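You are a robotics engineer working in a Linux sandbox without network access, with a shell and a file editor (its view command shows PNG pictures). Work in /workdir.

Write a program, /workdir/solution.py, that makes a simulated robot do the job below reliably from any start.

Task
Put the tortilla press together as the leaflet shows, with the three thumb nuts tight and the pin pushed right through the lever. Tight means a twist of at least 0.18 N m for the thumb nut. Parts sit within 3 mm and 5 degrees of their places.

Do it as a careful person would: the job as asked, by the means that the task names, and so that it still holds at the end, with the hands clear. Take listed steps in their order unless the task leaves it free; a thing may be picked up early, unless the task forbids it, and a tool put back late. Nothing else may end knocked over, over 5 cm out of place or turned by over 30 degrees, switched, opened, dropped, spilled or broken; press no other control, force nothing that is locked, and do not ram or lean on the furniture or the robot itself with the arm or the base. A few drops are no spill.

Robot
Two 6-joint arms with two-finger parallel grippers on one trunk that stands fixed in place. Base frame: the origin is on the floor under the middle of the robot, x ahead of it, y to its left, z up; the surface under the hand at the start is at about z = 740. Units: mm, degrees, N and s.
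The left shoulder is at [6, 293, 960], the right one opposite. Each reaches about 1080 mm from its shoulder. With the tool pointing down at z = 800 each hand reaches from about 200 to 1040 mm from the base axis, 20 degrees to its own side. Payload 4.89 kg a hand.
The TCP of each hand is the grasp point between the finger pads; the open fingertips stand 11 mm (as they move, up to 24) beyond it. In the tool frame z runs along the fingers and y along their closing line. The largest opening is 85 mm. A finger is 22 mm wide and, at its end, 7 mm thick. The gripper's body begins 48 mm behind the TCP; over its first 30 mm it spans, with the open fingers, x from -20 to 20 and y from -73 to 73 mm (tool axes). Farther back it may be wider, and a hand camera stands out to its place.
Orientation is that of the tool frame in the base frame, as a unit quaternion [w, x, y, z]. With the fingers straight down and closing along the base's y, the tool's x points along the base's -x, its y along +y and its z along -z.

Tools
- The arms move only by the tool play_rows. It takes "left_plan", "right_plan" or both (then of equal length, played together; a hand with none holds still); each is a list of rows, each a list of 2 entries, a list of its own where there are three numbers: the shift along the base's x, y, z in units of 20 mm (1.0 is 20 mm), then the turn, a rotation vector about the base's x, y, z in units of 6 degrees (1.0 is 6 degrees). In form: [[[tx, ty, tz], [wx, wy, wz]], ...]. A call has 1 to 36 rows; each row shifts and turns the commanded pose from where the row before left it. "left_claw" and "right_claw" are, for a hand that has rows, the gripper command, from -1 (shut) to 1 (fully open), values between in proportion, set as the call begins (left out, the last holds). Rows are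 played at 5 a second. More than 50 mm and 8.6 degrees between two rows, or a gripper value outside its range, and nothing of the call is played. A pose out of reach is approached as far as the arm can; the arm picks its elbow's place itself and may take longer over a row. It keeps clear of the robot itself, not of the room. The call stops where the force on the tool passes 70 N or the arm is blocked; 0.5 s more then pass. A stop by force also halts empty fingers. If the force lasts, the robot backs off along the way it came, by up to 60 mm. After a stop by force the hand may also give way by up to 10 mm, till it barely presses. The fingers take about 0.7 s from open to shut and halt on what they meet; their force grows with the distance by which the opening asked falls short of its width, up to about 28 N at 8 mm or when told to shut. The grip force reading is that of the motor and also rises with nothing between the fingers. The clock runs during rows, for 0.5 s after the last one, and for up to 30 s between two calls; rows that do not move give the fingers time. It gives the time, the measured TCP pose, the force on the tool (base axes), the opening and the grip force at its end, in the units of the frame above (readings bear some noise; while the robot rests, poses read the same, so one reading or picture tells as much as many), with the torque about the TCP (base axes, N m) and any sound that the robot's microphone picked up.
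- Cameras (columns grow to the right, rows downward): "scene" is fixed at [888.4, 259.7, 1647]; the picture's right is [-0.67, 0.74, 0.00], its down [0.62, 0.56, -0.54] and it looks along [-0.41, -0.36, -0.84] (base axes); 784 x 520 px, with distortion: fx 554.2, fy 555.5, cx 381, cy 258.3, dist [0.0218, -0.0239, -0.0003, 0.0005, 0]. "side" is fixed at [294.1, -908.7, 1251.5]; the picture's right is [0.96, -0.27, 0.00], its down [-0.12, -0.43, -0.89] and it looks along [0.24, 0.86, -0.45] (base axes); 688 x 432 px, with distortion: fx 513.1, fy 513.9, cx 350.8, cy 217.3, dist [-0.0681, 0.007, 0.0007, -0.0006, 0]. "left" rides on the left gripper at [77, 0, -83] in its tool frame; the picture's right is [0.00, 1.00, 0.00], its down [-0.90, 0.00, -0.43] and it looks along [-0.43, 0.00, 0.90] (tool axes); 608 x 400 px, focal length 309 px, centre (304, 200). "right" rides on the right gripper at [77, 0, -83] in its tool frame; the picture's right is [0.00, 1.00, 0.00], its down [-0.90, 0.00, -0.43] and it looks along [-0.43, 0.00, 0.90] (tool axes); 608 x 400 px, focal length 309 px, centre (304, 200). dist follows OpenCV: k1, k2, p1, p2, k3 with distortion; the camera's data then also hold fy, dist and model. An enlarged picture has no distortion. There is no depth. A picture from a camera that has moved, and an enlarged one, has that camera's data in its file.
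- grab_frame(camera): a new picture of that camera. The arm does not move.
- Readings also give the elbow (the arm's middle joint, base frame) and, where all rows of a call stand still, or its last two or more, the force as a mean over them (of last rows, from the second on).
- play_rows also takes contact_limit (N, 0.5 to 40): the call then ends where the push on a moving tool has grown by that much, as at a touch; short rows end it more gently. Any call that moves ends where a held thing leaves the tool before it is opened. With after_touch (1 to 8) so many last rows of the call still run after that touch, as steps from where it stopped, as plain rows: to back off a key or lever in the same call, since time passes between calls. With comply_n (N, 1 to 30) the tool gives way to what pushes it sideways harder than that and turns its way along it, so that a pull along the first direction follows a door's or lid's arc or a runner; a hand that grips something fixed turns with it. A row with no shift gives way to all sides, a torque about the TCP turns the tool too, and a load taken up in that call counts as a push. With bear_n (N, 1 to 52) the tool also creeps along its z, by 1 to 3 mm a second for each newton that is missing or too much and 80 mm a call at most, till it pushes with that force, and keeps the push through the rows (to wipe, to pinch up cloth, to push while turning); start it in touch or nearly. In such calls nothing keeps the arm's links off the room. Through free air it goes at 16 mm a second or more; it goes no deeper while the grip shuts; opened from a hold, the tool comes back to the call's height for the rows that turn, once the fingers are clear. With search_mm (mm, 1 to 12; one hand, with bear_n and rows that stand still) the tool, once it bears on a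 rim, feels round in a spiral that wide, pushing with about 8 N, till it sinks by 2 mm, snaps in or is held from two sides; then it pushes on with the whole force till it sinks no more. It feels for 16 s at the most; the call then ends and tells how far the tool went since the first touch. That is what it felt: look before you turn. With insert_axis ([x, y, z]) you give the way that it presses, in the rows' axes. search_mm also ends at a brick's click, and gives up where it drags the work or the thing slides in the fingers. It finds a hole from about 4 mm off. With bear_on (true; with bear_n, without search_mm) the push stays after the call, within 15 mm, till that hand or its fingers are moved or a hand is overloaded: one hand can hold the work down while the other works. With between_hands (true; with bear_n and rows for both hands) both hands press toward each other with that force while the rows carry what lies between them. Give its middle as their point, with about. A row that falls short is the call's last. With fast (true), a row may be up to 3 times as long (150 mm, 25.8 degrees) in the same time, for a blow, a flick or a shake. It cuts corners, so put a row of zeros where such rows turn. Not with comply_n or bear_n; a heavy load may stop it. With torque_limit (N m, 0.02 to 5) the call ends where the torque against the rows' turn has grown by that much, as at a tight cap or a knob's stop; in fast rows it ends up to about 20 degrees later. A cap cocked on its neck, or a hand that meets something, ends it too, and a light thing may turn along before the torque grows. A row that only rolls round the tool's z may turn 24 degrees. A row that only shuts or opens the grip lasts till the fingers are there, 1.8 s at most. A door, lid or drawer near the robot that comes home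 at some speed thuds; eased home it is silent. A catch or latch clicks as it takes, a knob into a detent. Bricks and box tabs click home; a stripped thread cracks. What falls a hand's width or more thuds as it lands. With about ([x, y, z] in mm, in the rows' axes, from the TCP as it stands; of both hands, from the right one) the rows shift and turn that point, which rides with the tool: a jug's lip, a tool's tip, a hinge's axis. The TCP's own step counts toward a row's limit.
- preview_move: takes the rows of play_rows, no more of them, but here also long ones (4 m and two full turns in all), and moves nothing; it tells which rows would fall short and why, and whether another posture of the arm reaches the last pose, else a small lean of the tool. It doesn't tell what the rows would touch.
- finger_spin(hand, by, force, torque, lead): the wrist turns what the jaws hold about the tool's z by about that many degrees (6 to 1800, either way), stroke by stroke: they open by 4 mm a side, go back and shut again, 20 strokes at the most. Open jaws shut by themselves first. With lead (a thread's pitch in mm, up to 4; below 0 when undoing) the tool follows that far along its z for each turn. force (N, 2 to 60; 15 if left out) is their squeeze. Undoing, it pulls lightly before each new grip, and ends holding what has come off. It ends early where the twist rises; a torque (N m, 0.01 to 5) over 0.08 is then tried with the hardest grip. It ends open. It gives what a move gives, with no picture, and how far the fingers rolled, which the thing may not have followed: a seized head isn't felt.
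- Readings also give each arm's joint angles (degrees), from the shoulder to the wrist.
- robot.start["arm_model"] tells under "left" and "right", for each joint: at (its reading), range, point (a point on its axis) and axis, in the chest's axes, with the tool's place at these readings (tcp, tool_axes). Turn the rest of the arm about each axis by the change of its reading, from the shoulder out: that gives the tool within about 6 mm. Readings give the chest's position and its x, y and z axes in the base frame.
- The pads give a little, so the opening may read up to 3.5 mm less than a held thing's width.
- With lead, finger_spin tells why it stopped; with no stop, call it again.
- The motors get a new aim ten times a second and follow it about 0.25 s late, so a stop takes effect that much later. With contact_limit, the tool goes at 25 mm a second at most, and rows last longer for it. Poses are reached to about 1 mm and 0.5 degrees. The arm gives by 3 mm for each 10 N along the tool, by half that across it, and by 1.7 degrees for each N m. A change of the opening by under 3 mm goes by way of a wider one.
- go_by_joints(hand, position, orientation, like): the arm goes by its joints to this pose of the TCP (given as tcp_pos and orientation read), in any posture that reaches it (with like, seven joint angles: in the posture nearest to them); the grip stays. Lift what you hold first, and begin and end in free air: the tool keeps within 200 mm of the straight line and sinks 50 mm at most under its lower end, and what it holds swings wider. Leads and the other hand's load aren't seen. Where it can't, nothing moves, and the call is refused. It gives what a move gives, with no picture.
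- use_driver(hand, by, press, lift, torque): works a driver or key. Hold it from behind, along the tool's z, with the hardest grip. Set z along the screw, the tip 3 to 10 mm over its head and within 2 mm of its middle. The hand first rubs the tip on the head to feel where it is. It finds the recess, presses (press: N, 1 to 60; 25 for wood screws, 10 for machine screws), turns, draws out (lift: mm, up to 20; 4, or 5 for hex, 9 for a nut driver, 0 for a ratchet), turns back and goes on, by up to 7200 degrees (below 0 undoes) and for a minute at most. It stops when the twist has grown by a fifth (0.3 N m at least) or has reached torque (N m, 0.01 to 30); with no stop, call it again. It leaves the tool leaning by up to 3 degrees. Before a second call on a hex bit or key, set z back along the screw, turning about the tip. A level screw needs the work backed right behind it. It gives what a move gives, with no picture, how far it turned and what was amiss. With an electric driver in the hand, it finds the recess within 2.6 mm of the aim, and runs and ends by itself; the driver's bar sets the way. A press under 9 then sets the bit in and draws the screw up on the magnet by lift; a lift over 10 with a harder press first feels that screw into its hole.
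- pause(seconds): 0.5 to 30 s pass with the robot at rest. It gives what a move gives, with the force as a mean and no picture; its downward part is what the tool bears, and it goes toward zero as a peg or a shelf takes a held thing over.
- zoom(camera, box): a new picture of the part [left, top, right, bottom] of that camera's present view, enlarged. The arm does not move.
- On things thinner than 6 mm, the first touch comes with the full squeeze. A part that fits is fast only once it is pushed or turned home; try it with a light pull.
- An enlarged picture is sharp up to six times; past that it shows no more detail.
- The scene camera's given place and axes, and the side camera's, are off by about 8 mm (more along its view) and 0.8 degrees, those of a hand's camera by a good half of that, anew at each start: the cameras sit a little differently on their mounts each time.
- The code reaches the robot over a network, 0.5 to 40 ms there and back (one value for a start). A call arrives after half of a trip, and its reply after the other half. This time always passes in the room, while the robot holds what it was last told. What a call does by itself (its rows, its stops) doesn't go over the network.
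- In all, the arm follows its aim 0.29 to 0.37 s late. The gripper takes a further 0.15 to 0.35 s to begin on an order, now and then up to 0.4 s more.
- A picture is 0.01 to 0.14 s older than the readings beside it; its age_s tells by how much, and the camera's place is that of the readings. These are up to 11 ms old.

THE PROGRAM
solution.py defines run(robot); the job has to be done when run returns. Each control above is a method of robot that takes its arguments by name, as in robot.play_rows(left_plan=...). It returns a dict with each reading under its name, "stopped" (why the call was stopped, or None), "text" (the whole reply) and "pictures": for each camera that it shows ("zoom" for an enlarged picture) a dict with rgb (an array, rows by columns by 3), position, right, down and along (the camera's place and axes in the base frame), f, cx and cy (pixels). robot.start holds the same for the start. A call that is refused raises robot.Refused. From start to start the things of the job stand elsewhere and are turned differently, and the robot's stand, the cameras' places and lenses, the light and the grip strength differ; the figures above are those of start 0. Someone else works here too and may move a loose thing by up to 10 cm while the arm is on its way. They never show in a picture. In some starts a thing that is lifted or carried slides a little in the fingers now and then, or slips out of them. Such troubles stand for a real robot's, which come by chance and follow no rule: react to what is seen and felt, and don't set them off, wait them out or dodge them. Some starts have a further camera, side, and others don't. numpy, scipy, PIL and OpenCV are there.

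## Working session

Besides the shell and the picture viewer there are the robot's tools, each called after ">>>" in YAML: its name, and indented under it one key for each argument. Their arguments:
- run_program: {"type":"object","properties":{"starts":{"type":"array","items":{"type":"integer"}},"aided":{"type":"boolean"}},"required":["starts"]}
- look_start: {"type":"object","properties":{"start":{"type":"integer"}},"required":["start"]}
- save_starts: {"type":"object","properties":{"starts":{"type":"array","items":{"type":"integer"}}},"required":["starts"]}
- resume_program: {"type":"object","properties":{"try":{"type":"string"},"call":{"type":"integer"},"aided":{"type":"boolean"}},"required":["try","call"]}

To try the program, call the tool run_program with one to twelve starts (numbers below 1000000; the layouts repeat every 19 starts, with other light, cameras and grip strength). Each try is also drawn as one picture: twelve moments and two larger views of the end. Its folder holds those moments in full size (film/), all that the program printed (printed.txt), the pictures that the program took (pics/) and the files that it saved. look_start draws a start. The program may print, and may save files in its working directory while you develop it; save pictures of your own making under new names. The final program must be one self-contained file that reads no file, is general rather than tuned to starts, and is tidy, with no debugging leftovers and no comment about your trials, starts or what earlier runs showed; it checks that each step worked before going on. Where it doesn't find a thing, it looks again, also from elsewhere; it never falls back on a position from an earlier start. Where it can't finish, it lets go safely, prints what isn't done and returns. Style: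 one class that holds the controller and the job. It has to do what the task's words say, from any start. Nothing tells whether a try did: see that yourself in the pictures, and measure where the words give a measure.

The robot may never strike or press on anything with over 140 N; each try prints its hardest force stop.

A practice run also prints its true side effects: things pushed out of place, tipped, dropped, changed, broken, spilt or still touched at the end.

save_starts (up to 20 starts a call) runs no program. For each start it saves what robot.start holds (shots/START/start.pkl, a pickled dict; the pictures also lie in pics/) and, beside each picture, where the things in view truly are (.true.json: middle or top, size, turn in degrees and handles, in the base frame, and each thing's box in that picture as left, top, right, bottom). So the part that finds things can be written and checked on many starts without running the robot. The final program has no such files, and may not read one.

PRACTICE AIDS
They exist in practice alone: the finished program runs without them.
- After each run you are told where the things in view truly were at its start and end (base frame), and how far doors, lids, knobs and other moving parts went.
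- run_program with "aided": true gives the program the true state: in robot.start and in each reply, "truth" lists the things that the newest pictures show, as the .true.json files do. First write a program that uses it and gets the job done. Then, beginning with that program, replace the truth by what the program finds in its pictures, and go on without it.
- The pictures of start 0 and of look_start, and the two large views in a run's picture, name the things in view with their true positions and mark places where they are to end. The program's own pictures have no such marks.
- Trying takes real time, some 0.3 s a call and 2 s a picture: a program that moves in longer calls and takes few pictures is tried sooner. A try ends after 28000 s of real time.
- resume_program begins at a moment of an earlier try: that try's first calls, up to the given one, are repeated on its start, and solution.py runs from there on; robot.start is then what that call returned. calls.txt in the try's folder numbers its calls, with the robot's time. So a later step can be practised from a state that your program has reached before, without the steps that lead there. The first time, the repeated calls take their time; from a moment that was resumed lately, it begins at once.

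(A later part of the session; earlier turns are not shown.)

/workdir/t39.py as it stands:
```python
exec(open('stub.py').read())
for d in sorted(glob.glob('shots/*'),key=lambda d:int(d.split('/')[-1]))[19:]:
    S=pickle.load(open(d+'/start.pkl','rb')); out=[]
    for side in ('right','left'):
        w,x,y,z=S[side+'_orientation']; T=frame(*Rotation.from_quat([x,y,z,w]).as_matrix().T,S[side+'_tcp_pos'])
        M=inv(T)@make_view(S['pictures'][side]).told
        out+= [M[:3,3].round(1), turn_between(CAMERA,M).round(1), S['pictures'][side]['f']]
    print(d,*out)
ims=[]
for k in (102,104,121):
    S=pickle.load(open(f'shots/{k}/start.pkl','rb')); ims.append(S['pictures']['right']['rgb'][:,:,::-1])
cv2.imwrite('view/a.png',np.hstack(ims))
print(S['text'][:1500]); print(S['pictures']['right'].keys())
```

```bash
cd /workdir && sed -n 520,780p src/h_ctl.py; cat src/g_plan.py; sed -n 80,109p src/b_models.py
```

```text
        self.play([STILL] * 3, 0)
        width = grasp.width if grasp.exact else max(round(self.gap()), 9)
        if not self.grips(width):
            raise RuntimeError(f"the fingers didn't close on the {name} as they should")
        under = carry(self.poses[name], PARTS[name].corners)
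        self.load = SimpleNamespace(name=name, width=width, held=nudge(inv(grasp.tool), off, np.zeros(3)),
                                    came_from=np.r_[under[:, :2].mean(0), under[:, 2].min()],
                                    goes_low=all(other in self.poses for other in LOOSE))
        self.riding.discard(name)

    def check_grip(self):
        """Measures whether the load has slid or swung in the fingers.

        One picture tells little of the distance, so that is set to suit a slide straight down.
        """
        name, model, others = self.load.name, PARTS[self.load.name], self.things(*BOARDS)
        views = [self.picture(carry(self.tool() @ self.load.held, model.corners))]
        guess, axes = views[0].tool @ self.load.held, views[0].tool[:3, :3]
        pads = carry(inv(self.load.held), (0, 0, tip_reach(self.load.width) - 10))
        borne_out = functools.partial(support, model, views=views, others=others, long=4)
        down, firm = unit(axes[2, 1] * axes[:, 1] - Z), stiffness([0.3, 0.3, 0.2, 0.2, 0.3, 0.3], axes)
        pose = max((fit(model, shift(slide * down) @ guess, views, (1.5, 1), firm, others) for slide in range(-3, 27)),
                   key=borne_out)
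        log('  grip', name, borne_out(pose), twist_between(self.load.held, inv(views[0].tool) @ pose, model.middle).round(1))  # dev
        for swing in (7, 40):
            if borne_out(pose) < 0.56:
                swung = refine(name, guess, views, [6, 0.4, 9, 0.4, swing, 0.6], others, axes, 10 + swing // 2, pads)
                log('  swung', name, borne_out(swung), twist_between(self.load.held, inv(views[0].tool) @ swung, model.middle).round(1))  # dev
                if borne_out(swung) > borne_out(pose) + 0.12:
                    pose = swung
        save('held ' + name, views, [(model, pose)])  # dev
        if borne_out(pose) < 0.42:
            raise RuntimeError(f"the {name} sits badly in the fingers")
        ray, slide = unit(carry(pose, pads) - views[0].pose[:3, 3]), carry(pose, pads) - carry(guess, pads)
        farther = np.clip(-slide[:2] @ ray[:2] / (ray[:2] @ ray[:2] + 0.03), -2.5, 2.5)
        log('  slide', slide, slide + farther * ray, 'turn', turn_between(guess, pose) @ axes)  # dev
        self.load.held = inv(views[0].tool) @ shift(farther * ray) @ pose

    def check_press(self, step):
        """Makes sure, from where the hand is, that the press still stands where it was measured."""
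        view = self.picture()
        view.blockers.append((PARTS[self.load.name].solids, view.tool @ self.load.held))
        pose, value = self.fit_press(step, [view], 0.12)
        if value < 0.3 or np.linalg.norm(twist_between(self.poses["base"], pose, step.seat[:3, 3])[:3]) > 4:
            raise RuntimeError("the press is no longer where it was")

    def let_go(self):
        """Opens the fingers a little and draws them back."""
        load, self.load = self.load, None
        self.poses[load.name] = self.tool() @ load.held
        self.play([STILL] * 3, load.width + 7)
        self.move(self.tool() @ shift(0, 0, -40), mm=10)

    def set_down(self, step):
        goal = self.resting_place(step)
        if goal is None:
            raise RuntimeError(f"there is no free spot for the {self.load.name}")
        log('  set down', self.load.name, show(goal @ self.load.held), 'slant', lean(-goal[:3, 2]))  # dev
        self.travel(shift(0, 0, 14) @ goal)
        self.feel(goal, 5, mm=3)
        name = self.load.name
        self.let_go()
        self.poses[name] = tidy(name, self.poses[name])

    def seat_goal(self, step):
        goal = self.placing(step, self.load.held, self.load.width)
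        if goal is None:
            raise RuntimeError(f"the {step.name} can't be seated as it is held")
        return goal

    def hover(self, step):
        """Carries the load to just off its seat, and lines it up."""
        self.travel(self.backed(step, self.seat_goal(step), 1.15))
        self.check_grip()
        self.check_press(step)
        goal = self.backed(step, self.seat_goal(step))
        if np.abs(twist_between(self.tool(), goal, np.zeros(3))[3:]).max() > 20:
            self.travel(goal)
        elif not self.feel(goal):
            raise RuntimeError(f"the {step.name} met something off its seat")
        self.settle(goal, carry(self.load.held, step.lead), self.way(step))

    def lacking(self, step):
        """How far the load has still to go to its seat."""
        return (carry(self.seat(step), step.lead) - carry(self.tool() @ self.load.held, step.lead)) @ self.way(step)

    def push_home(self, step):
        """Takes the load along its way to the seat. Where it catches, a part that goes down feels round for its
        hole; the pin, which could shove the press away, only gives way to the side."""
        way, sideways = self.way(step), step.name == "pin"
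        remedy = {"comply_n": 1} if sideways else {"search_mm": 3, "bear_n": 5, "insert_axis": way.tolist()}
        for attempt in range(5 if sideways else 3):
            if attempt:
                self.play([STILL] * 8, **remedy)
                log('  remedy', 'lacking', self.lacking(step), self.reading[self.arm.side + "_contact_force"], note(self.reading)[:1])  # dev
            self.feel(shift(way * (self.lacking(step) + 3)) @ self.tool(), 5, mm=2)
            log('  pushed', step.name, 'lacking', self.lacking(step), self.reading[self.arm.side + "_contact_force"], self.reading[self.arm.side + "_torque"])  # dev
            if self.lacking(step) < 4:
                return
        if not sideways or self.lacking(step) > step.hover / 2:
            self.feel(shift(way * (self.lacking(step) - step.hover)) @ self.tool(), 14)
            raise RuntimeError(f"the {step.name} doesn't go home")

    def twist_to(self, twist, grip):
        """Turns a nut on with the hardest grip; tells whether it got this tight. If not, the hand goes back to grip."""
        self.reading = self.robot.finger_spin(hand=self.arm.side, by=50, lead=1.0, torque=twist, force=60)
        log('  spin', twist, note(self.reading))  # dev
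        if "torque asked for" in (self.reading["stopped"] or ""):
            return True
        self.move(grip, gap=36)
        return False

    def tighten(self, step):
        """Screws a nut down stroke by stroke till it is tight."""
        name, seat = step.name, self.seat(step)
        height = np.clip(self.poses[name][2, 3] - seat[2, 3], -THREAD, 2)

        def grip_pose(yaw, height):
            return shift(seat[:3, 3] + (height + tip_reach(27) + 0.3) * Z) @ turn(Z, heading(seat[:3, 0]) + yaw) @ DOWN

        things = self.things(name)
        cost = {yaw: self.awkwardness(grip_pose(yaw, -THREAD + 1), (27, 42), things, 0.5) for yaw in range(-180, 180, 10)}
        sweeps = {first: max(cost[wrap(first - back)] for back in range(0, STROKE + 1, 10)) for first in cost}
        first = min(sweeps, key=sweeps.get)
        if sweeps[first] == np.inf:
            self.balks[name, self.arm.side] += 1
            raise RuntimeError(f"there is no room to turn the {name}")
        log('  tighten', name, 'yaw', first, sweeps[first], 'height', height)  # dev
        self.reach_for(name, grip_pose(first, height), 38)
        for _ in range(55):
            stiff = self.play([STILL] + [[[0, 0, 0], [0, 0, -STROKE / 48]]] * 8, 0, torque_limit=0.1)
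            if not self.grips(27):
                raise RuntimeError(f"the fingers lost the {name}")
            height = max(height - STROKE / 360, -THREAD)
            self.play([STILL] + rows_along([self.tool(), grip_pose(first, height)]) + [STILL], 36)
            if stiff and any(self.twist_to(twist, grip_pose(first, height)) for twist in TWISTS):
                self.tight.add(name)
                break
        self.move(self.tool() @ shift(0, 0, -40), mm=10)

    # ------------------------------------------------------------ the job

    def work(self, step):
        """One round of a step. Tells whether the step is found to be done."""
        name = step.name
        if name in self.poses:
            self.use(self.arm_for(step, self.poses[name]))
        self.find_press(step)
        arm = self.arm
        self.find(step)
        if self.arm is not arm:
            self.find_press(step)
        misses = self.misses(step)
        along = misses @ step.way
        across = np.linalg.norm(misses - np.outer(along, step.way), axis=1).max()
        log('  misses', name, 'along', along, 'across', across, misses.round(1).tolist() if across < 10 else '')  # dev
        if name in NUTS and across < 2.5 and -4 < along.min() and along.max() < THREAD + 3:
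            self.riding.add(name)
            if name in self.tight and along.mean() > THREAD - 2.5:
                return True
            self.tight.discard(name)
            self.tighten(step)
            return False
        if np.linalg.norm(misses * [1, 1, 0.75], axis=1).max() < step.within:
            self.riding.add(name)
            return True
        if name in self.done:
            self.done.remove(name)
            raise RuntimeError(f"the {name} seems to have left its place")
        self.fetch(step, across, along)
        return False

    def fetch(self, step, across, along):
        """Takes the step's part, which is this far from its seat, there; or sets it down better for the next grip."""
        name, grasp = step.name, self.choose_grasp(step)
        if grasp is None:
            self.balks[name, self.arm.side] += 1
            raise RuntimeError(f"the {name} can't be gripped where it lies")
        self.pick(step, grasp)
        if name in ("plate", "lever") and across < 10 and np.abs(along).max() < 2.5:
            self.settle(self.seat_goal(step), way=Z, within=0.4)
        elif name != "pin" or across > 12 or along.mean() < 8 - step.hover:
            if not self.feel(shift(0, 0, 20) @ self.tool(), 9 if name == "plate" else 6):
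                self.let_go()
                raise RuntimeError(f"the {name} doesn't come free")
            self.check_grip()
            if not grasp.exact or self.placing(step, self.load.held, self.load.width) is None:
                self.balks[name, self.arm.side] += 1
                self.set_down(step)
                return
            self.hover(step)
        self.push_home(step)
        self.let_go()
        self.poses[name] = self.seat(step)
        self.riding.add(name)

    def attempt(self, action, *arguments):
        """The action's result, or None if it met trouble."""
        try:
            return action(*arguments)
        except (RuntimeError, ValueError, self.robot.Refused) as trouble:
            print("Trouble:", trouble)
            log('TROUBLE', trouble)  # dev
            self.troubles += 1

    def lower_load(self):
        self.feel(shift(0, 0, -200) @ self.tool(), 5)
        self.let_go()

    def empty_hand(self, step):
        """After trouble: sets down what is held, opens the fingers and draws the hand back."""
        for action in (self.check_grip, functools.partial(self.set_down, step), self.lower_load):
            if self.load:
                self.load.goes_low = False
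                self.attempt(action)
        self.play([STILL] * 3, max(self.gap(), 30) + 6)
        if self.tool()[2, 3] < self.arm.table + TALLEST + 30:
            self.feel(self.tool() @ shift(0, 0, -40), 25)

    def prepare(self):
        views = []
        for arm in self.arms:
            self.use(arm)
            views += self.calibrate()
        self.take_stock(views)
        return True

    def assemble(self, index=0):
        """Takes the steps in order, and the last two once more, since the pin can swing the lever aside.

        After trouble it first makes sure that the part of the step before still sits as it should.
        Gives the steps that are left.
        """
        steps = STEPS + STEPS[-2:]
        rounds = [0] * len(steps)
        while index < len(steps) and rounds[index] < ROUNDS:
            step = steps[index]
            log('ROUND', step.name, rounds[index], self.arm.side); checkpoint(self, index)  # dev
            outcome = self.attempt(self.work, step)
            rounds[index] += not outcome
            if outcome:
                self.done.add(step.name)
                index += 1
                if not any(rounds[index:]):
                    self.troubles = 0
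            elif outcome is None:
                self.attempt(self.empty_hand, step)
                if index and steps[index - 1].name not in NUTS:
                    index -= 1
        return steps[index:]

    def run(self):
        left = STEPS
        if any(self.attempt(self.prepare) for _ in range(3)):
            self.troubles = 0
            left = self.assemble()
        self.attempt(self.park)
        names = ", ".join(dict.fromkeys(step.name for step in left))
        print(f"Not done, or not made sure of: {names}." if left else "The press is together.")

# ---------------------------------------------------------------- the leaflet's steps, and grasps

def make_step(name, seat, hover, lead, probes, way=-Z, within=2.5, follows=(0, 0, 0)):
    """A part goes along way onto its seat in the press's frame, from hover mm off.

    lead is its point that has to meet first; it is seated when its probes are within so many mm.
    The fork has play on its studs; follows tells by what share of that the seat moves along each axis.
    """
    return SimpleNamespace(name=name, seat=seat, hover=hover, lead=np.array(lead, float), probes=probes,
                           way=way, within=within, follows=follows)


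THREAD = 5.8    # how far a nut goes down from where its thread takes, to tight
FORK_SEAT = shift(-111, 0, 25)


def nut_step(name, x, y, tight):
    return make_step(name, shift(x, y, tight + THREAD), 12, (0, 0, -8.5), [(0, 0, -8.5), (0, 0, 8.5)])


STEPS = [make_step("plate", shift(-11.85, 0, 25), 20, (103.2, 0, 10), [(103.2, 0, 10), (20, -50, 0), (20, 50, 0)]),
         make_step("block", shift(104.05, 0, 46.8), 30, (10.45, 0, -6), [(10.45, -34, 0), (10.45, 34, 0), (-20, 0, 0)]),
         nut_step(NUTS[0], 114.5, 0, 61.4),
         make_step("fork", FORK_SEAT, 29, (0, 0, 0), [(0, -60, 0), (0, 60, 0), (0, 0, 64)]),
         nut_step(NUTS[1], -111, 60.2, 45.1),
         nut_step(NUTS[2], -111, -60.2, 45.1),
         make_step("lever", shift(1, 0, 88.7), 32, (-112, 0, 0), [(-112, -10, 0), (-112, 10, 0), (0, 0, 0)],
                   within=2.0, follows=(0.5, 1, 0)),
         make_step("pin", shift(-111, -24, 88.8) @ turn(Z, 90), 63, (55, 0, 0), [(0, 0, 0), (30, 0, 0)],
                   way=Y, within=1.8, follows=(1, 1, 0))]


@functools.cache
def grasps(name):
    """Every way to grip a part: the tool's pose in the part's frame, the width, the lean that
    the hand has once the part is upright, and how little that grip is liked."""
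    model, result = PARTS[name], []
    same = np.array(model.same)
    for rank, (point, closing, width, depths) in enumerate(model.grips):
        first = X if closing[2] else -Z
        for angle, flip, (shallow, depth) in itertools.product(range(0, 360, 15), (1, -1), enumerate(depths)):
            y, z = flip * closing, turn(closing, angle)[:3, :3] @ first
            tool = frame(np.cross(y, z), y, z, point + z * (depth - tip_reach(width)))
            askew = lean(-(same @ tool)[:, :3, 2]).min()
            dislike = 0.4 * rank + 0.8 * shallow + askew / 8 + (name in ("pin", "lever") and tool[0, 0] > 0.5)
            result += [SimpleNamespace(tool=turned @ tool, width=width, askew=askew, dislike=dislike, exact=True)
                       for turned in same]
    return result


def makeshift_grasps(name, pose):
    """Grips from above on whatever two opposite spots a part that lies askew offers; they only serve to lift it clear."""
    model, result = PARTS[name], []
    low, high = model.corners.min(0), model.corners.max(0)
    bulk = np.random.default_rng(0).uniform(low, high, (20000, 3))
    bulk = np.vstack([bulk[depth_in(model.solids, bulk) > 0], model.points])
    for yaw, slant, aside in itertools.product(range(0, 360, 10), (0, -20, 20), (0, -0.15, 0.15)):
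        tool = shift(bulk.mean(0)) @ inv(frame(*pose[:3, :3].T, np.zeros(3))) @ turn(Z, yaw) @ turn(Y, slant) @ DOWN
        points = carry(inv(tool), bulk) - aside * model.size * X
        points = points[np.abs(points[:, 0]) < 10]
        if len(points) < 20 or not 8 < np.ptp(points[:, 1]) < 70:
            continue
        left, right = (points[side * points[:, 1] > (side * points[:, 1]).max() - 1.2] for side in (-1, 1))
        width, span = round(np.ptp(points[:, 1])), right.mean(0) - left.mean(0)
        skew = np.degrees(np.arctan2(np.hypot(span[0], span[2]), span[1]))
        for depth in (7, 4, 2.5):
            tip = max(left[:, 2].min(), right[:, 2].min()) + depth
            if skew < 27 and tip - min(left[:, 2].max(), right[:, 2].max()) < 33:
                centre = aside * model.size, (left[:, 1].min() + right[:, 1].max()) / 2, tip - tip_reach(width)
                result.append(SimpleNamespace(tool=tool @ shift(*centre), width=width, askew=0, exact=False,
                                              dislike=width / 5 + skew / 10 + 10 * abs(aside) + 6 / depth))
    return result


def cheapest(options, extra):
    """Of (cost, option) pairs, the option whose cost and extra(option) together are least; None if all are endless."""
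    best, least = None, np.inf
    for cost, option in sorted(options, key=lambda pair: pair[0]):
        if cost >= least:
            break
        cost += extra(option)
        if cost < least:
            best, least = option, cost
    return best


def viewpoint(target, yaw, pitch, distance):
    """The tool's pose from which its camera looks at the target, pitch degrees off straight down."""
    camera = turn(Z, yaw) @ turn(Y, 25.5 - pitch) @ DOWN @ CAMERA
    camera[:3, 3] = target - distance * camera[:3, 2]
    return camera @ inv(CAMERA)


# ---------------------------------------------------------------- the hand

CAMERA = frame(Y, unit(np.array([-0.9027, 0, -0.4303])), unit(np.array([-0.4303, 0, 0.9027])), (77, 0, -83))
DOWN = turn(Y, 180)


def tip_reach(gap):
    """How far the fingertips stand beyond the TCP at this opening."""
    return np.sqrt(57.5 ** 2 - (gap / 2 - 5.7) ** 2) - 33


@functools.cache
def hand_shape(gap):
    """The gripper, its camera and the wrist in the tool's frame, at an opening in whole mm."""
    pad, tip = gap / 2, tip_reach(gap)
    out, back = 64 + 0.09 * gap, -63 - 0.3 * gap
    solids = [box((-20, 20), (-42, 42), (-100, -48), "black"), box((-40, 40), (-40, 40), (-200, -100), "black"),
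              box((-56, -29), (-18, 18), (-124, -83), "black")]
    for outline, width in (([(pad, tip), (pad + 7.5, tip), (pad + 7.5, tip - 7), (pad, tip - 7)], 11),
                           ([(pad, tip - 6), (pad + 13.5, tip - 6), (pad + 13.5, tip - 39), (pad, tip - 39)], 11),
                           ([(pad, tip - 37), (pad + 14, tip - 37), (pad + 32, tip - 46), (out, back),
                             (out - 4, back - 8), (8, -90)], 14),
                           ([(pad, tip - 42), (pad + 14, tip - 42), (20, -80), (7, -85)], 18)):
        solids += [prism(np.multiply(outline, (side, 1)), 0, -width, width, "black") for side in (-1, 1)]
    seen = list(solids)
    solids += [box((40, 102), (-16, 16), (-126, -82), "black"), box((-62, 62), (-62, 62), (-310, -190), "black")]
    return shape(solids, spacing=4, in_view=seen)
```

```bash
cd /workdir && python3 t39.py 2>&1 | head -70; cat src/x_dev.py main_dev.py
```

```text
shots/102 [ 73.9   0.7 -75.7] [ 0.1  0.  -0. ] 308.7 [ 76.4   0.  -84. ] [0.1 0.  0. ] 308.7
shots/104 [ 79.   -0.4 -82.2] [-0.1 -0.1 -0. ] 308.7 [ 76.6   0.1 -84.2] [-0.1 -0.1  0. ] 308.7
shots/105 [ 77.5  -1.  -83.1] [-0. -0.  0.] 308.7 [ 76.9   0.5 -84.2] [-0.  0. -0.] 308.7
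shots/106 [ 76.3   0.7 -82.9] [-0. -0. -0.] 308.7 [ 77.   -0.5 -84.3] [-0.  0. -0.] 308.7
shots/107 [ 76.1   0.4 -83.1] [ 0.1  0.1 -0. ] 308.7 [ 77.   -0.7 -84.1] [ 0.1  0.  -0. ] 308.7
shots/108 [ 77.    0.7 -83. ] [ 0.  0. -0.] 308.7 [ 76.4  -0.1 -84.1] [ 0.   0.1 -0. ] 308.7
shots/109 [ 77.    0.9 -83.2] [-0. -0. -0.] 308.7 [ 76.5  -0.5 -84.3] [-0.  -0.1  0.1] 308.7
shots/110 [ 76.8   0.8 -83. ] [ 0. -0. -0.] 308.7 [ 76.7  -0.4 -84.1] [ 0. -0. -0.] 308.7
shots/111 [ 76.5  -0.3 -82.8] [ 0.   0.1 -0. ] 308.7 [ 77.4   0.2 -83.9] [ 0.   0.  -0.1] 308.7
shots/112 [ 76.4  -0.2 -83. ] [ 0.   0.1 -0.1] 308.7 [ 77.4  -0.  -84.1] [ 0.  0. -0.] 308.7
shots/113 [ 78.    0.4 -82.4] [-0.1  0.2  0. ] 308.7 [ 76.5  -0.3 -83.8] [-0.1  0.2  0. ] 308.7
shots/114 [ 76.3   0.2 -82.9] [ 0.1 -0.   0. ] 308.7 [ 77.   -0.4 -84. ] [ 0.1 -0.  -0. ] 308.7
shots/115 [ 77.1   0.4 -83.2] [ 0.1 -0.1  0. ] 308.7 [ 76.9  -0.4 -84.1] [ 0.1 -0.1  0. ] 308.7
shots/116 [ 77.8   0.3 -83.2] [-0.1 -0.1 -0. ] 308.7 [ 76.5   0.1 -84.6] [-0. -0. -0.] 308.7
shots/117 [ 76.6   0.5 -83.3] [0.1 0.1 0.1] 308.7 [ 76.9  -0.8 -84. ] [0.1 0.  0.1] 308.7
shots/118 [ 77.    0.6 -83. ] [-0.1  0.  -0. ] 308.7 [ 76.7  -0.5 -84. ] [-0.1  0.   0. ] 308.7
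shots/119 [ 77.9   0.4 -82.8] [-0.1  0.   0.1] 308.7 [ 76.3  -0.1 -84.4] [-0.  0.  0.] 308.7
shots/120 [ 76.7  -1.1 -83. ] [ 0. -0.  0.] 308.7 [ 76.9   0.5 -84.4] [0. 0. 0.] 308.7
shots/121 [ 77.6  -0.5 -83. ] [ 0.1 -0.  -0.1] 308.7 [ 76.1   0.5 -84.5] [ 0.1  0.  -0. ] 308.7
shots/122 [ 75.8   0.6 -83. ] [-0.1 -0.1  0. ] 308.7 [ 77.   -0.6 -84.2] [-0.1 -0.1  0. ] 308.7
clock: 0.0
left_tcp_pos: [552.6, 92.4, 1005.9]
left_orientation: [0.0, 0.0, 1.0, 0.0]
left_contact_force: [-0.2, 0.4, -0.7]
left_torque: [0.01, 0.03, 0.01]
left_finger_gap: 85.3
left_gripper_force: 0.1
left_joint angles: [20.5, 14.2, 0.0, 94.2, 108.4, 90.0, 20.5]
left_elbow: [152.0, 377.8, 1369.8]
right_tcp_pos: [599.1, -402.4, 1063.2]
right_orientation: [0.0, 0.0, 1.0, 0.0]
right_contact_force: [0.0, 0.1, -0.6]
right_torque: [0.01, 0.02, 0.0]
right_finger_gap: 85.2
right_gripper_force: 0.0
right_joint angles: [-12.5, 5.2, 0.0, 96.3, 101.5, 90.0, -12.5]
right_elbow: [99.7, -421.3, 1383.3]
chest position: [0.0, 0.1, 960.1]
chest axes: [[1.0, 0.0, 0.0], [0.0, 1.0, 0.0], [0.0, 0.0, 1.0]]
dict_keys(['position', 'right', 'down', 'along', 'f', 'cx', 'cy', 'age_s', 'rgb'])

import pickle, os, time, traceback
np.set_printoptions(suppress=True, precision=2, linewidth=200)
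CALLS=[0]; T0=time.process_time()
def log(*a):
    with open('log.txt','a') as f: print(f'[{CALLS[0]}]',*[round(float(x), 2) if isinstance(x, (float, np.floating)) else x for x in a],file=f)
def show(T): return f"{T[:3,3].round(1)}{turn_between(np.eye(4), T).round(1)}"
def note(r): return [l[:160] for l in r['text'].split('\n') if l and not l.startswith(('left','right','chest','clock'))]
def overlay(view,items,k=1):
    im=np.ascontiguousarray(np.clip(view.rgb[:,:,::-1],0,255).astype(np.uint8))
    for m,T in items:
        p,t,l=visible_edges(m,carry(inv(T),view.pose[:3,3]))
        for u in project(view,carry(T,p)):
            if abs(u).max()<5000: cv2.circle(im,(int(round(u[0]*16)),int(round(u[1]*16))),12,(0,255,0),-1,cv2.LINE_AA,4)
    return im
COUNT=[0]
def save(tag,views,items):
    for v in views:
        COUNT[0]+=1; cv2.imwrite(f'ov_{COUNT[0]:03d}_c{CALLS[0]}_{tag.replace(" ","_")}.jpg',overlay(v,items))
def checkpoint(s,index):
    d={k:v for k,v in vars(s).items() if k not in('robot','reading')}; d['index']=index
    pickle.dump(d,open(f'state_{CALLS[0]}.pkl','wb'))
class Counted:
    def __init__(s,r): s.r=r; s.start=r.start; s.Refused=r.Refused
    def __getattr__(s,n):
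        def f(**k):
            r=getattr(s.r,n)(**k); CALLS[0]+=1; return r
        return f
def restore(robot,run,call):
    s=PressBuilder.__new__(PressBuilder); s.robot=Counted(robot); s.reading=robot.start; CALLS[0]=call
    vars(s).update(pickle.load(open(f'/workdir/runs/{run}/state_{call}.pkl','rb')))
    return s
def run(robot):
    try: PressBuilder(Counted(robot)).run()
    except Exception: log('CRASH',traceback.format_exc()[-900:])
    log('END cpu',time.process_time()-T0)
```

```bash
cd /workdir && cat ed.py lg.sh && grep -n "def make_view" -A14 src/a_geom.py src/c_edges.py; grep -n "TROUBLE" runs/034_start100/log.txt; grep -n "set down" -B12 -A14 runs/034_start100/log.txt | cut -c1-230 | head -150
```

```text
def sub(f,a,b,n=1):
    s=open(f).read(); assert s.count(a)>=1,(f,a); assert n==0 or s.count(a)==n,(f,a,s.count(a)); open(f,'w').write(s.replace(a,b))
def block(f,a,b,new):
    s=open(f).read(); i=s.index(a); j=s.index(b,i+1) if b else len(s); open(f,'w').write(s[:i]+new+s[j:])
A,B,C,D,E_,F,G,H=['/workdir/src/'+n+'.py' for n in 'a_geom b_models c_edges d_search e_room f_arm g_plan h_ctl'.split()]
f=$(ls -d runs/$1* | head -1); grep -v "settled" $f/log.txt | sed 's/np.float64//g; s/  */ /g; s/stopped in row/row/; s/the force on the tool changed by as much as was asked.*now l[a-z]*/touch/; s/; the commanded pose is now the measured one//' | grep -v -E "${X:-NOTHING}" | cut -c1-${W:-170}
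src/c_edges.py:4:def make_view(picture, mount=np.eye(4)):
src/c_edges.py-5-    """A picture with its camera's pose; mount corrects the camera's place on the hand."""
src/c_edges.py-6-    axes = Rotation.from_matrix(np.column_stack([picture[k] for k in ("right", "down", "along")]))
src/c_edges.py-7-    told = frame(*axes.as_matrix().T, picture["position"])
src/c_edges.py-8-    return SimpleNamespace(rgb=cv2.GaussianBlur(picture["rgb"].astype(np.float32), (0, 0), 0.7), told=told,
src/c_edges.py-9-                           pose=told @ mount, f=picture["f"], centre=np.array([picture["cx"], picture["cy"]]) - 0.5,
src/c_edges.py-10-                           blockers=[])
src/c_edges.py-11-
src/c_edges.py-12-
src/c_edges.py-13-def project(view, points):
src/c_edges.py-14-    local = (points - view.pose[:3, 3]) @ view.pose[:3, :3]
src/c_edges.py-15-    return view.f * local[..., :2] / np.maximum(local[..., 2:], 1.0) + view.centre
src/c_edges.py-16-
src/c_edges.py-17-
src/c_edges.py-18-def sample(image, pixels):
126:[279] TROUBLE the hand met something on its way down
132:[283] TROUBLE the hand met something on its way down
98-[238]   misses first nut along [5.45 5.45] across 0.56 [[-0.5, 0.1, -5.5], [-0.5, 0.1, -5.5]]
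99-[238] ROUND fork 0 right
100-[242]   press [706.4 -49.2 740. ][-0.   0.  -2.1] [0.66] moved [ 0.51 -0.37 -0.03] (0, 0, 0) (4, 4, 1.5)
101-[242]   base [706.3 -49.1 740. ][-0.   0.  -2.1] [-0.09  0.15  0.  ]
102-[246]   find fork [ 838.7 -367.3  756.7][-124.5   -6.3 -124.3] [0.88, 0.88, 0.88] [411, 411, 411] merit 0.87 off 5.13
103-[246]   misses fork along [ 8.25  8.42 72.39] across 440.56 
104-[246]   grasp fork slant 0.1 askew 90.0 dislike 11.25 True yaw 5.69
105-[249]   before fork 0.88 [-0.8   0.08  1.64  0.03  0.16 -0.01]
106-[249]     settled 0 [ 0.05  1.06 -0.    0.19  0.08  0.12]
107-[250]     settled 0 [ 0.12 -0.01  0.03  0.19  0.08  0.12]
108-[253]   grip fork 0.81 [ 0.6 -0.1 -1.5 -0.1 -0.  -0. ]
109-[253]   slide [-0.54 -0.17  1.49] [-0.03 -0.11  0.86] turn [-0.1  -0.03 -0.  ]
110:[253]   set down fork [ 786.2 -241.2  766.7][ 23.5 -87.8  23.6] slant 0.0
111-[253]   route fork [[892, -362, 76], [880, -355, 76], [867, -348, 76], [853, -342, 76], [840, -337, 76], [827, -331, 76], [813, -325, 76], [800, -319, 76], [788, -312, 76], [775, -304, 76], [764, -295, 76], [753, -285, 76], [7
112-[259] ROUND fork 1 right
113-[264]   press [706.4 -49.3 740. ][-0.   0.  -2.1] [0.67] moved [ 0.14 -0.23  0.03] (0, 0, 0) (4, 4, 1.5)
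114-[264]   base [706.3 -49.2 740. ][-0.   0.  -2.1] [-0.13  0.11 -0.  ]
115-[268]   find fork [ 786.8 -242.   765.4][ 23.4 -88.1  23.3] [0.84, 0.84, 0.84] [375, 375, 375] merit 0.81 off 1.54
116-[268]   misses fork along [-0.42 -0.38 63.98] across 292.64 
117-[268]   grasp fork slant 45.34 askew 45.0 dislike 5.63 True yaw 29.84
118-[271]   before fork 0.78 [-1.71 -0.97  0.26  0.15  0.08 -0.  ]
119-[272]     settled 1 [ 0.12  0.32  0.27 -0.14 -0.21 -0.01]
120-[273]     settled 0 [ 0.26  0.58  0.04 -0.14 -0.21 -0.01]
121-[276]   grip fork 0.79 [-0.2 -0.1 -1.2  0.1  0.3  0. ]
122-[276]   slide [-0.54 -0.46  1.12] [ 0.04 -0.11  1.06] turn [0.06 0.34 0.01]
123:[276]   set down fork [ 711.5 -261.   749.5][ 0.   0.  30.2] slant 44.78
124-[276]   route fork [[732, -273, 89], [731, -271, 88], [730, -270, 88], [729, -269, 87], [727, -267, 86], [726, -266, 85], [725, -264, 84], [724, -263, 83], [722, -261, 83], [721, -260, 84], [720, -258, 85], [719, -257, 85]]
125-[279]     stop stopped in row 14 (right hand): the force on the tool changed by as much as was asked; the commanded pose now  [ 718.98 -256.83  833.69] [-0.5, -0.9, 0.9] 48.2
126-[279] TROUBLE the hand met something on its way down
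127-[280]   grip fork 0.84 [ 1.3  0.  -1.4 -0.1  0.3 -0. ]
128-[280]   slide [0.1  0.07 1.87] [0.08 0.06 1.58] turn [-0.12  0.3  -0.02]
129:[280]   set down fork [ 711.5 -261.   749.5][-0.  -0.  29.8] slant 44.48
130-[280]   route fork [[719, -257, 121]]
131-[283]     stop stopped in row 21 (right hand): the force on the tool changed by as much as was asked; the commanded pose now  [ 718.9  -256.39  833.45] [0.5, 0.5, 0.8] 48.2
132-[283] TROUBLE the hand met something on its way down
133-[284]     stop stopped in row 2 (right hand): the force on the tool changed by as much as was asked; the commanded pose now l [ 718.9  -256.39  833.45] [0.8, -1.1, 1.1] 48.2
134-[288] ROUND fork 2 right
135-[292]   press [706.6 -49.4 740. ][ 0. -0. -2.] [0.72] moved [ 0.32 -0.23  0.06] (0, 0, 0) (0, 0, 0)
136-[292]   base [706.4 -49.3 740. ][ 0. -0. -2.] [-0.19  0.12  0.  ]
137-[296]   seek fork [(0.86, [754.0, -238.0, 765.0], 90), (0.86, [754.0, -238.0, 765.0], 90)]
138-[296]   find fork [ 718.6 -256.1  765.3][-112.3  -26.8 -112.3] [0.9, 0.18, 0.21, 0.9] [357, -91, -68, 356] merit 0.86 off 66.27
139-[296]   misses fork along [-0.32 -0.32 63.68] across 256.0 
140-[296]   grasp fork slant 30.0 askew 60.0 dislike 7.5 True yaw 26.88
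141-[299]   before fork 0.87 [ 0.03  0.15  1.27 -0.02 -0.2   0.04]
142-[299]     settled 0 [ 0.35 -0.62 -0.02  0.13 -0.01  0.17]
143-[300]     settled 0 [ 0.03  0.08 -0.06  0.13 -0.01  0.17]
144-[303]   grip fork 0.84 [ 0.8 -0.2 -0.9  0.1 -0.  -0.1]
145-[303]   slide [-0.15 -0.21  1.18] [-0.06 -0.15  0.49] turn [ 0.09 -0.01 -0.07]
146:[303]   set down fork [ 752.9 -237.   750.3][  7.7  -0.  179.6] slant 55.0
147-[303]   route fork [[773, -229, 86], [771, -230, 85], [769, -230, 85], [766, -231, 84], [764, -232, 83], [761, -233, 82], [759, -233, 81], [757, -234, 80], [754, -235, 81], [752, -235, 81], [749, -236, 82], [747, -237, 83]]
148-[309] ROUND fork 3 right
149-[314]   press [706.6 -49.1 740. ][-0. -0. -2.] [0.71] moved [0.24 0.18 0.02] (0, 0, 0) (0, 0, 0)
150-[314]   base [706.6 -49.  740. ][-0. -0. -2.] [-0.08  0.14  0.01]
151-[318]   find fork [ 753.6 -236.7  748.4][  0.    0.  179.4] [0.87, 0.87, 0.87] [435, 435, 435] merit 0.84 off 3.07
152-[318]   misses fork along [16.65 16.64 16.65] across 249.3 
153-[318]   grasp fork slant 0.0 askew 0.0 dislike 0.0 True yaw -0.6
154-[321]   before fork 0.9 [-0.29 -0.1   0.76 -0.03  0.01  0.03]
155-[321]     settled 0 [-0.8   0.54  0.   -0.09 -0.1   0.  ]
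156-[323]     settled 1 [-0.    0.04 -0.18 -0.09 -0.1   0.  ]
157-[326]   grip fork 0.88 [ 0.4 -0.1 -1.2  0.1  0.3 -0. ]
158-[326]   slide [-0.35 -0.08  1.23] [-0.02 -0.08  0.83] turn [ 0.09  0.27 -0.02]
159-[326]   route fork [[754, -237, 79], [728, -222, 84], [706, -202, 105], [686, -181, 115], [668, -157, 118], [652, -132, 106], [637, -106, 84], [622, -81, 90], [605, -57, 90]]
160-[330]   grip fork 0.86 [ 0.3 -0.  -0.3  0.1  0.1  0. ]
```

```bash
cd /workdir && ls runs/034_start100 | grep -E "c2[6-9][0-9]" ; ls runs/034_start100/film; sed -n 270,290p runs/034_start100/calls.txt | cut -c1-260; grep stock runs/034_start100/log.txt; ls runs/034_start100/pics | sed -n 1,200p | tr '\n' ' '
```

```text
ov_050_c264_press.jpg
ov_051_c268_fork.jpg
ov_052_c268_fork.jpg
ov_053_c271_before_fork.jpg
ov_054_c276_held_fork.jpg
ov_055_c280_held_fork.jpg
ov_056_c292_press.jpg
ov_057_c296_fork.jpg
ov_058_c296_fork.jpg
ov_059_c299_before_fork.jpg
00_0s.png
01_39s.png
02_126s.png
03_181s.png
04_261s.png
05_403s.png
06_563s.png
07_866s.png
08_1017s.png
09_1206s.png
10_1488s.png
11_1687s.png
270 665.7 s play_rows
271 665.7 s zoom
272 667.0 s play_rows
273 670.0 s play_rows
274 671.8 s play_rows
275 673.7 s play_rows
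276 673.7 s zoom
277 676.0 s play_rows
278 681.4 s play_rows
279 684.8 s play_rows
280 684.9 s zoom
281 687.3 s play_rows
282 688.5 s play_rows
283 693.2 s play_rows
284 694.2 s play_rows
285 695.8 s play_rows
286 697.8 s play_rows
287 699.4 s play_rows
288 701.5 s play_rows
289 706.1 s play_rows
290 706.1 s zoom
[46]   stock {'base': [705.0, -50.0, 774.0], 'leaflet': [978.0, -73.0, 874.0], 'narrow board': [651.0, -311.0, 745.0], 'wide board': [651.0, 158.0, 745.0], 'plate': [605.0, 169.0, 777.0], 'lever': [653.0, -407.0, 762.0], 'fork': [876.0, -363.0, 761.0], 'block': [764.0, 170.0, 758.0], 'first nut': [529.0, -258.0, 759.0], 'second nut': [596.0, -309.0, 760.0], 'third nut': [629.0, -230.0, 759.0], 'pin': [672.0, -296.0, 788.0]}
000_left.json 000_left.png 000_right.json 000_right.png 000_scene.json 000_scene.png 000_side.json 000_side.png 004_right.json 004_right.png 006_right.json 006_right.png 008_right.json 008_right.png 011_right.json 011_right.png 013_right.json 013_right.png 016_zoom.json 016_zoom.png 018_zoom.json 018_zoom.png 021_right.json 021_right.png 023_zoom.json 023_zoom.png 026_right.json 026_right.png 028_zoom.json 028_zoom.png 032_left.json 032_left.png 034_left.json 034_left.png 037_left.json 037_left.png 039_left.json 039_left.png 041_left.json 041_left.png 044_zoom.json 044_zoom.png 046_zoom.json 046_zoom.png 049_left.json 049_left.png 051_zoom.json 051_zoom.png 054_left.json 054_left.png 056_zoom.json 056_zoom.png 059_zoom.json 059_zoom.png 061_zoom.json 061_zoom.png 064_zoom.json 064_zoom.png 066_zoom.json 066_zoom.png 070_zoom.json 070_zoom.png 075_left.json 075_left.png 080_left.json 080_left.png 081_left.json 081_left.png 092_zoom.json 092_zoom.png 094_zoom.json 094_zoom.png 097_zoom.json 097_zoom.png 099_zoom.json 099_zoom.png 102_zoom.json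 102_zoom.png 104_zoom.json 104_zoom.png 106_zoom.json 106_zoom.png 109_zoom.json 109_zoom.png 113_zoom.json 113_zoom.png 119_zoom.json 119_zoom.png 123_zoom.json 123_zoom.png 124_left.json 124_left.png 132_zoom.json 132_zoom.png 135_zoom.json 135_zoom.png 137_zoom.json 137_zoom.png 139_zoom.json 139_zoom.png 143_zoom.json 143_zoom.png 145_zoom.json 145_zoom.png 147_zoom.json 147_zoom.png 150_zoom.json 150_zoom.png 153_zoom.json 153_zoom.png 158_zoom.json 158_zoom.png 162_zoom.json 162_zoom.png 163_right.json 163_right.png 171_zoom.json 171_zoom.png 173_zoom.json 173_zoom.png 176_zoom.json 176_zoom.png 178_zoom.json 178_zoom.png 180_zoom.json 180_zoom.png 272_zoom.json 272_zoom.png 274_zoom.json 274_zoom.png 276_zoom.json 276_zoom.png 278_zoom.json 278_zoom.png 280_zoom.json 280_zoom.png 282_zoom.json 282_zoom.png 285_zoom.json 285_zoom.png 287_zoom.json 287_zoom.png 290_zoom.json 290_zoom.png 294_right.json 294_right.png 304_zoom.json 304_zoom.png 306_zoom.json 306_zoom.png 308_zoom.json 308_zoom.png 310_zoom.json 310_zoom.png 314_zoom.json 314_zoom.png 319_zoom.json 319_zoom.png 323_zoom.json 323_zoom.png 334_zoom.json 334_zoom.png 336_zoom.json 336_zoom.png 338_zoom.json 338_zoom.png 340_zoom.json 340_zoom.png 343_zoom.json 343_zoom.png 347_zoom.json 347_zoom.png 357_zoom.json 357_zoom.png 359_zoom.json 359_zoom.png 361_zoom.json 361_zoom.png 363_zoom.json 363_zoom.png 366_zoom.json 366_zoom.png 372_zoom.json 372_zoom.png 376_zoom.json 376_zoom.png 377_right.json 377_right.png 384_zoom.json 384_zoom.png 386_zoom.json 386_zoom.png 388_zoom.json 388_zoom.png 391_zoom.json 391_zoom.png 394_zoom.json 394_zoom.png 396_zoom.json 396_zoom.png 
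```

```bash
cd /workdir && python3 -c "
import cv2,numpy as np
d='runs/034_start100/'
ims=[cv2.imread(d+n) for n in ('ov_054_c276_held_fork.jpg','ov_055_c280_held_fork.jpg','ov_057_c296_fork.jpg','ov_056_c292_press.jpg')]
ims=[cv2.resize(i,(700,460)) for i in ims]
cv2.imwrite('view/a.png',np.vstack([np.hstack(ims[:2]),np.hstack(ims[2:])]))
"; grep -n "" runs/034_start100/log.txt | grep -E "find (second|third|pin|lever)|seek" | cut -c1-200 | head -20
```

```text
1:[11]   seek base [(0.6, [710.0, -43.0, 773.0], 0)]
3:[34]   seek base [(0.47, [703.0, -43.0, 773.0], 0)]
6:[46]   seek wide board [(0.63, [652.0, -320.0, 745.0], 0), (0.44, [605.0, -320.0, 745.0], 0)]
7:[46]   seek narrow board [(0.66, [651.0, -310.0, 745.0], 0), (0.52, [651.0, -328.0, 745.0], 0)]
8:[46]   seek narrow board [(0.68, [651.0, -311.0, 745.0], 0), (0.51, [652.0, -328.0, 745.0], 0)]
9:[46]   seek wide board [(0.46, [651.0, 158.0, 745.0], 0), (0.43, [651.0, 181.0, 745.0], 0)]
10:[46]   seek plate [(0.68, [605.0, 169.0, 777.0], 1), (0.66, [605.0, 170.0, 777.0], 2)]
11:[46]   seek lever [(0.66, [653.0, -407.0, 762.0], 3), (0.61, [653.0, -408.0, 760.0], 87)]
12:[46]   seek fork [(0.73, [876.0, -363.0, 761.0], 89), (0.66, [879.0, -363.0, 759.0], 89)]
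13:[46]   seek block [(0.72, [764.0, 170.0, 758.0], 3), (0.7, [781.0, -51.0, 791.0], 42)]
14:[46]   seek first nut [(0.66, [529.0, -258.0, 759.0], 2), (0.65, [596.0, -309.0, 759.0], 5)]
15:[46]   seek second nut [(0.65, [596.0, -309.0, 760.0], 3), (0.65, [597.0, -309.0, 759.0], 6)]
16:[46]   seek third nut [(0.65, [629.0, -230.0, 759.0], 3), (0.64, [629.0, -230.0, 759.0], 2)]
17:[46]   seek pin [(0.43, [672.0, -296.0, 788.0], 38), (0.41, [685.0, -279.0, 775.0], 10)]
137:[296]   seek fork [(0.86, [754.0, -238.0, 765.0], 90), (0.86, [754.0, -238.0, 765.0], 90)]
174:[353]   find second nut [ 597.6 -309.2  756.9][  -0.    -0.  -138.5] [0.82, 0.82, 0.82, 0.48] [100, 100, 100, 49] merit 0.86 off 3.41
192:[378]   find second nut [597.7  14.8 791.5][  0.4  -0.3 -31.7] [0.83, 0.82, 0.83, 0.49] [102, 101, 102, 51] merit 0.84 off 0.83
203:[465]   find second nut [596.8  14.4 785.2][ -0.   -0.  154.6] [0.86, 0.86, 0.86, 0.48] [107, 106, 106, 50] merit 0.87 off 6.35
208:[473]   find third nut [ 630.6 -230.1  756.7][   0.    -0.  -167.9] [0.82, 0.82, 0.82, 0.48] [101, 100, 100, 49] merit 0.84 off 3.22
226:[501]   find third nut [ 592.7 -105.7  791.8][ 0.  -0.  28.5] [0.86, 0.85, 0.85, 0.49] [106, 106, 106, 52] merit 0.87 off 1.18
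```

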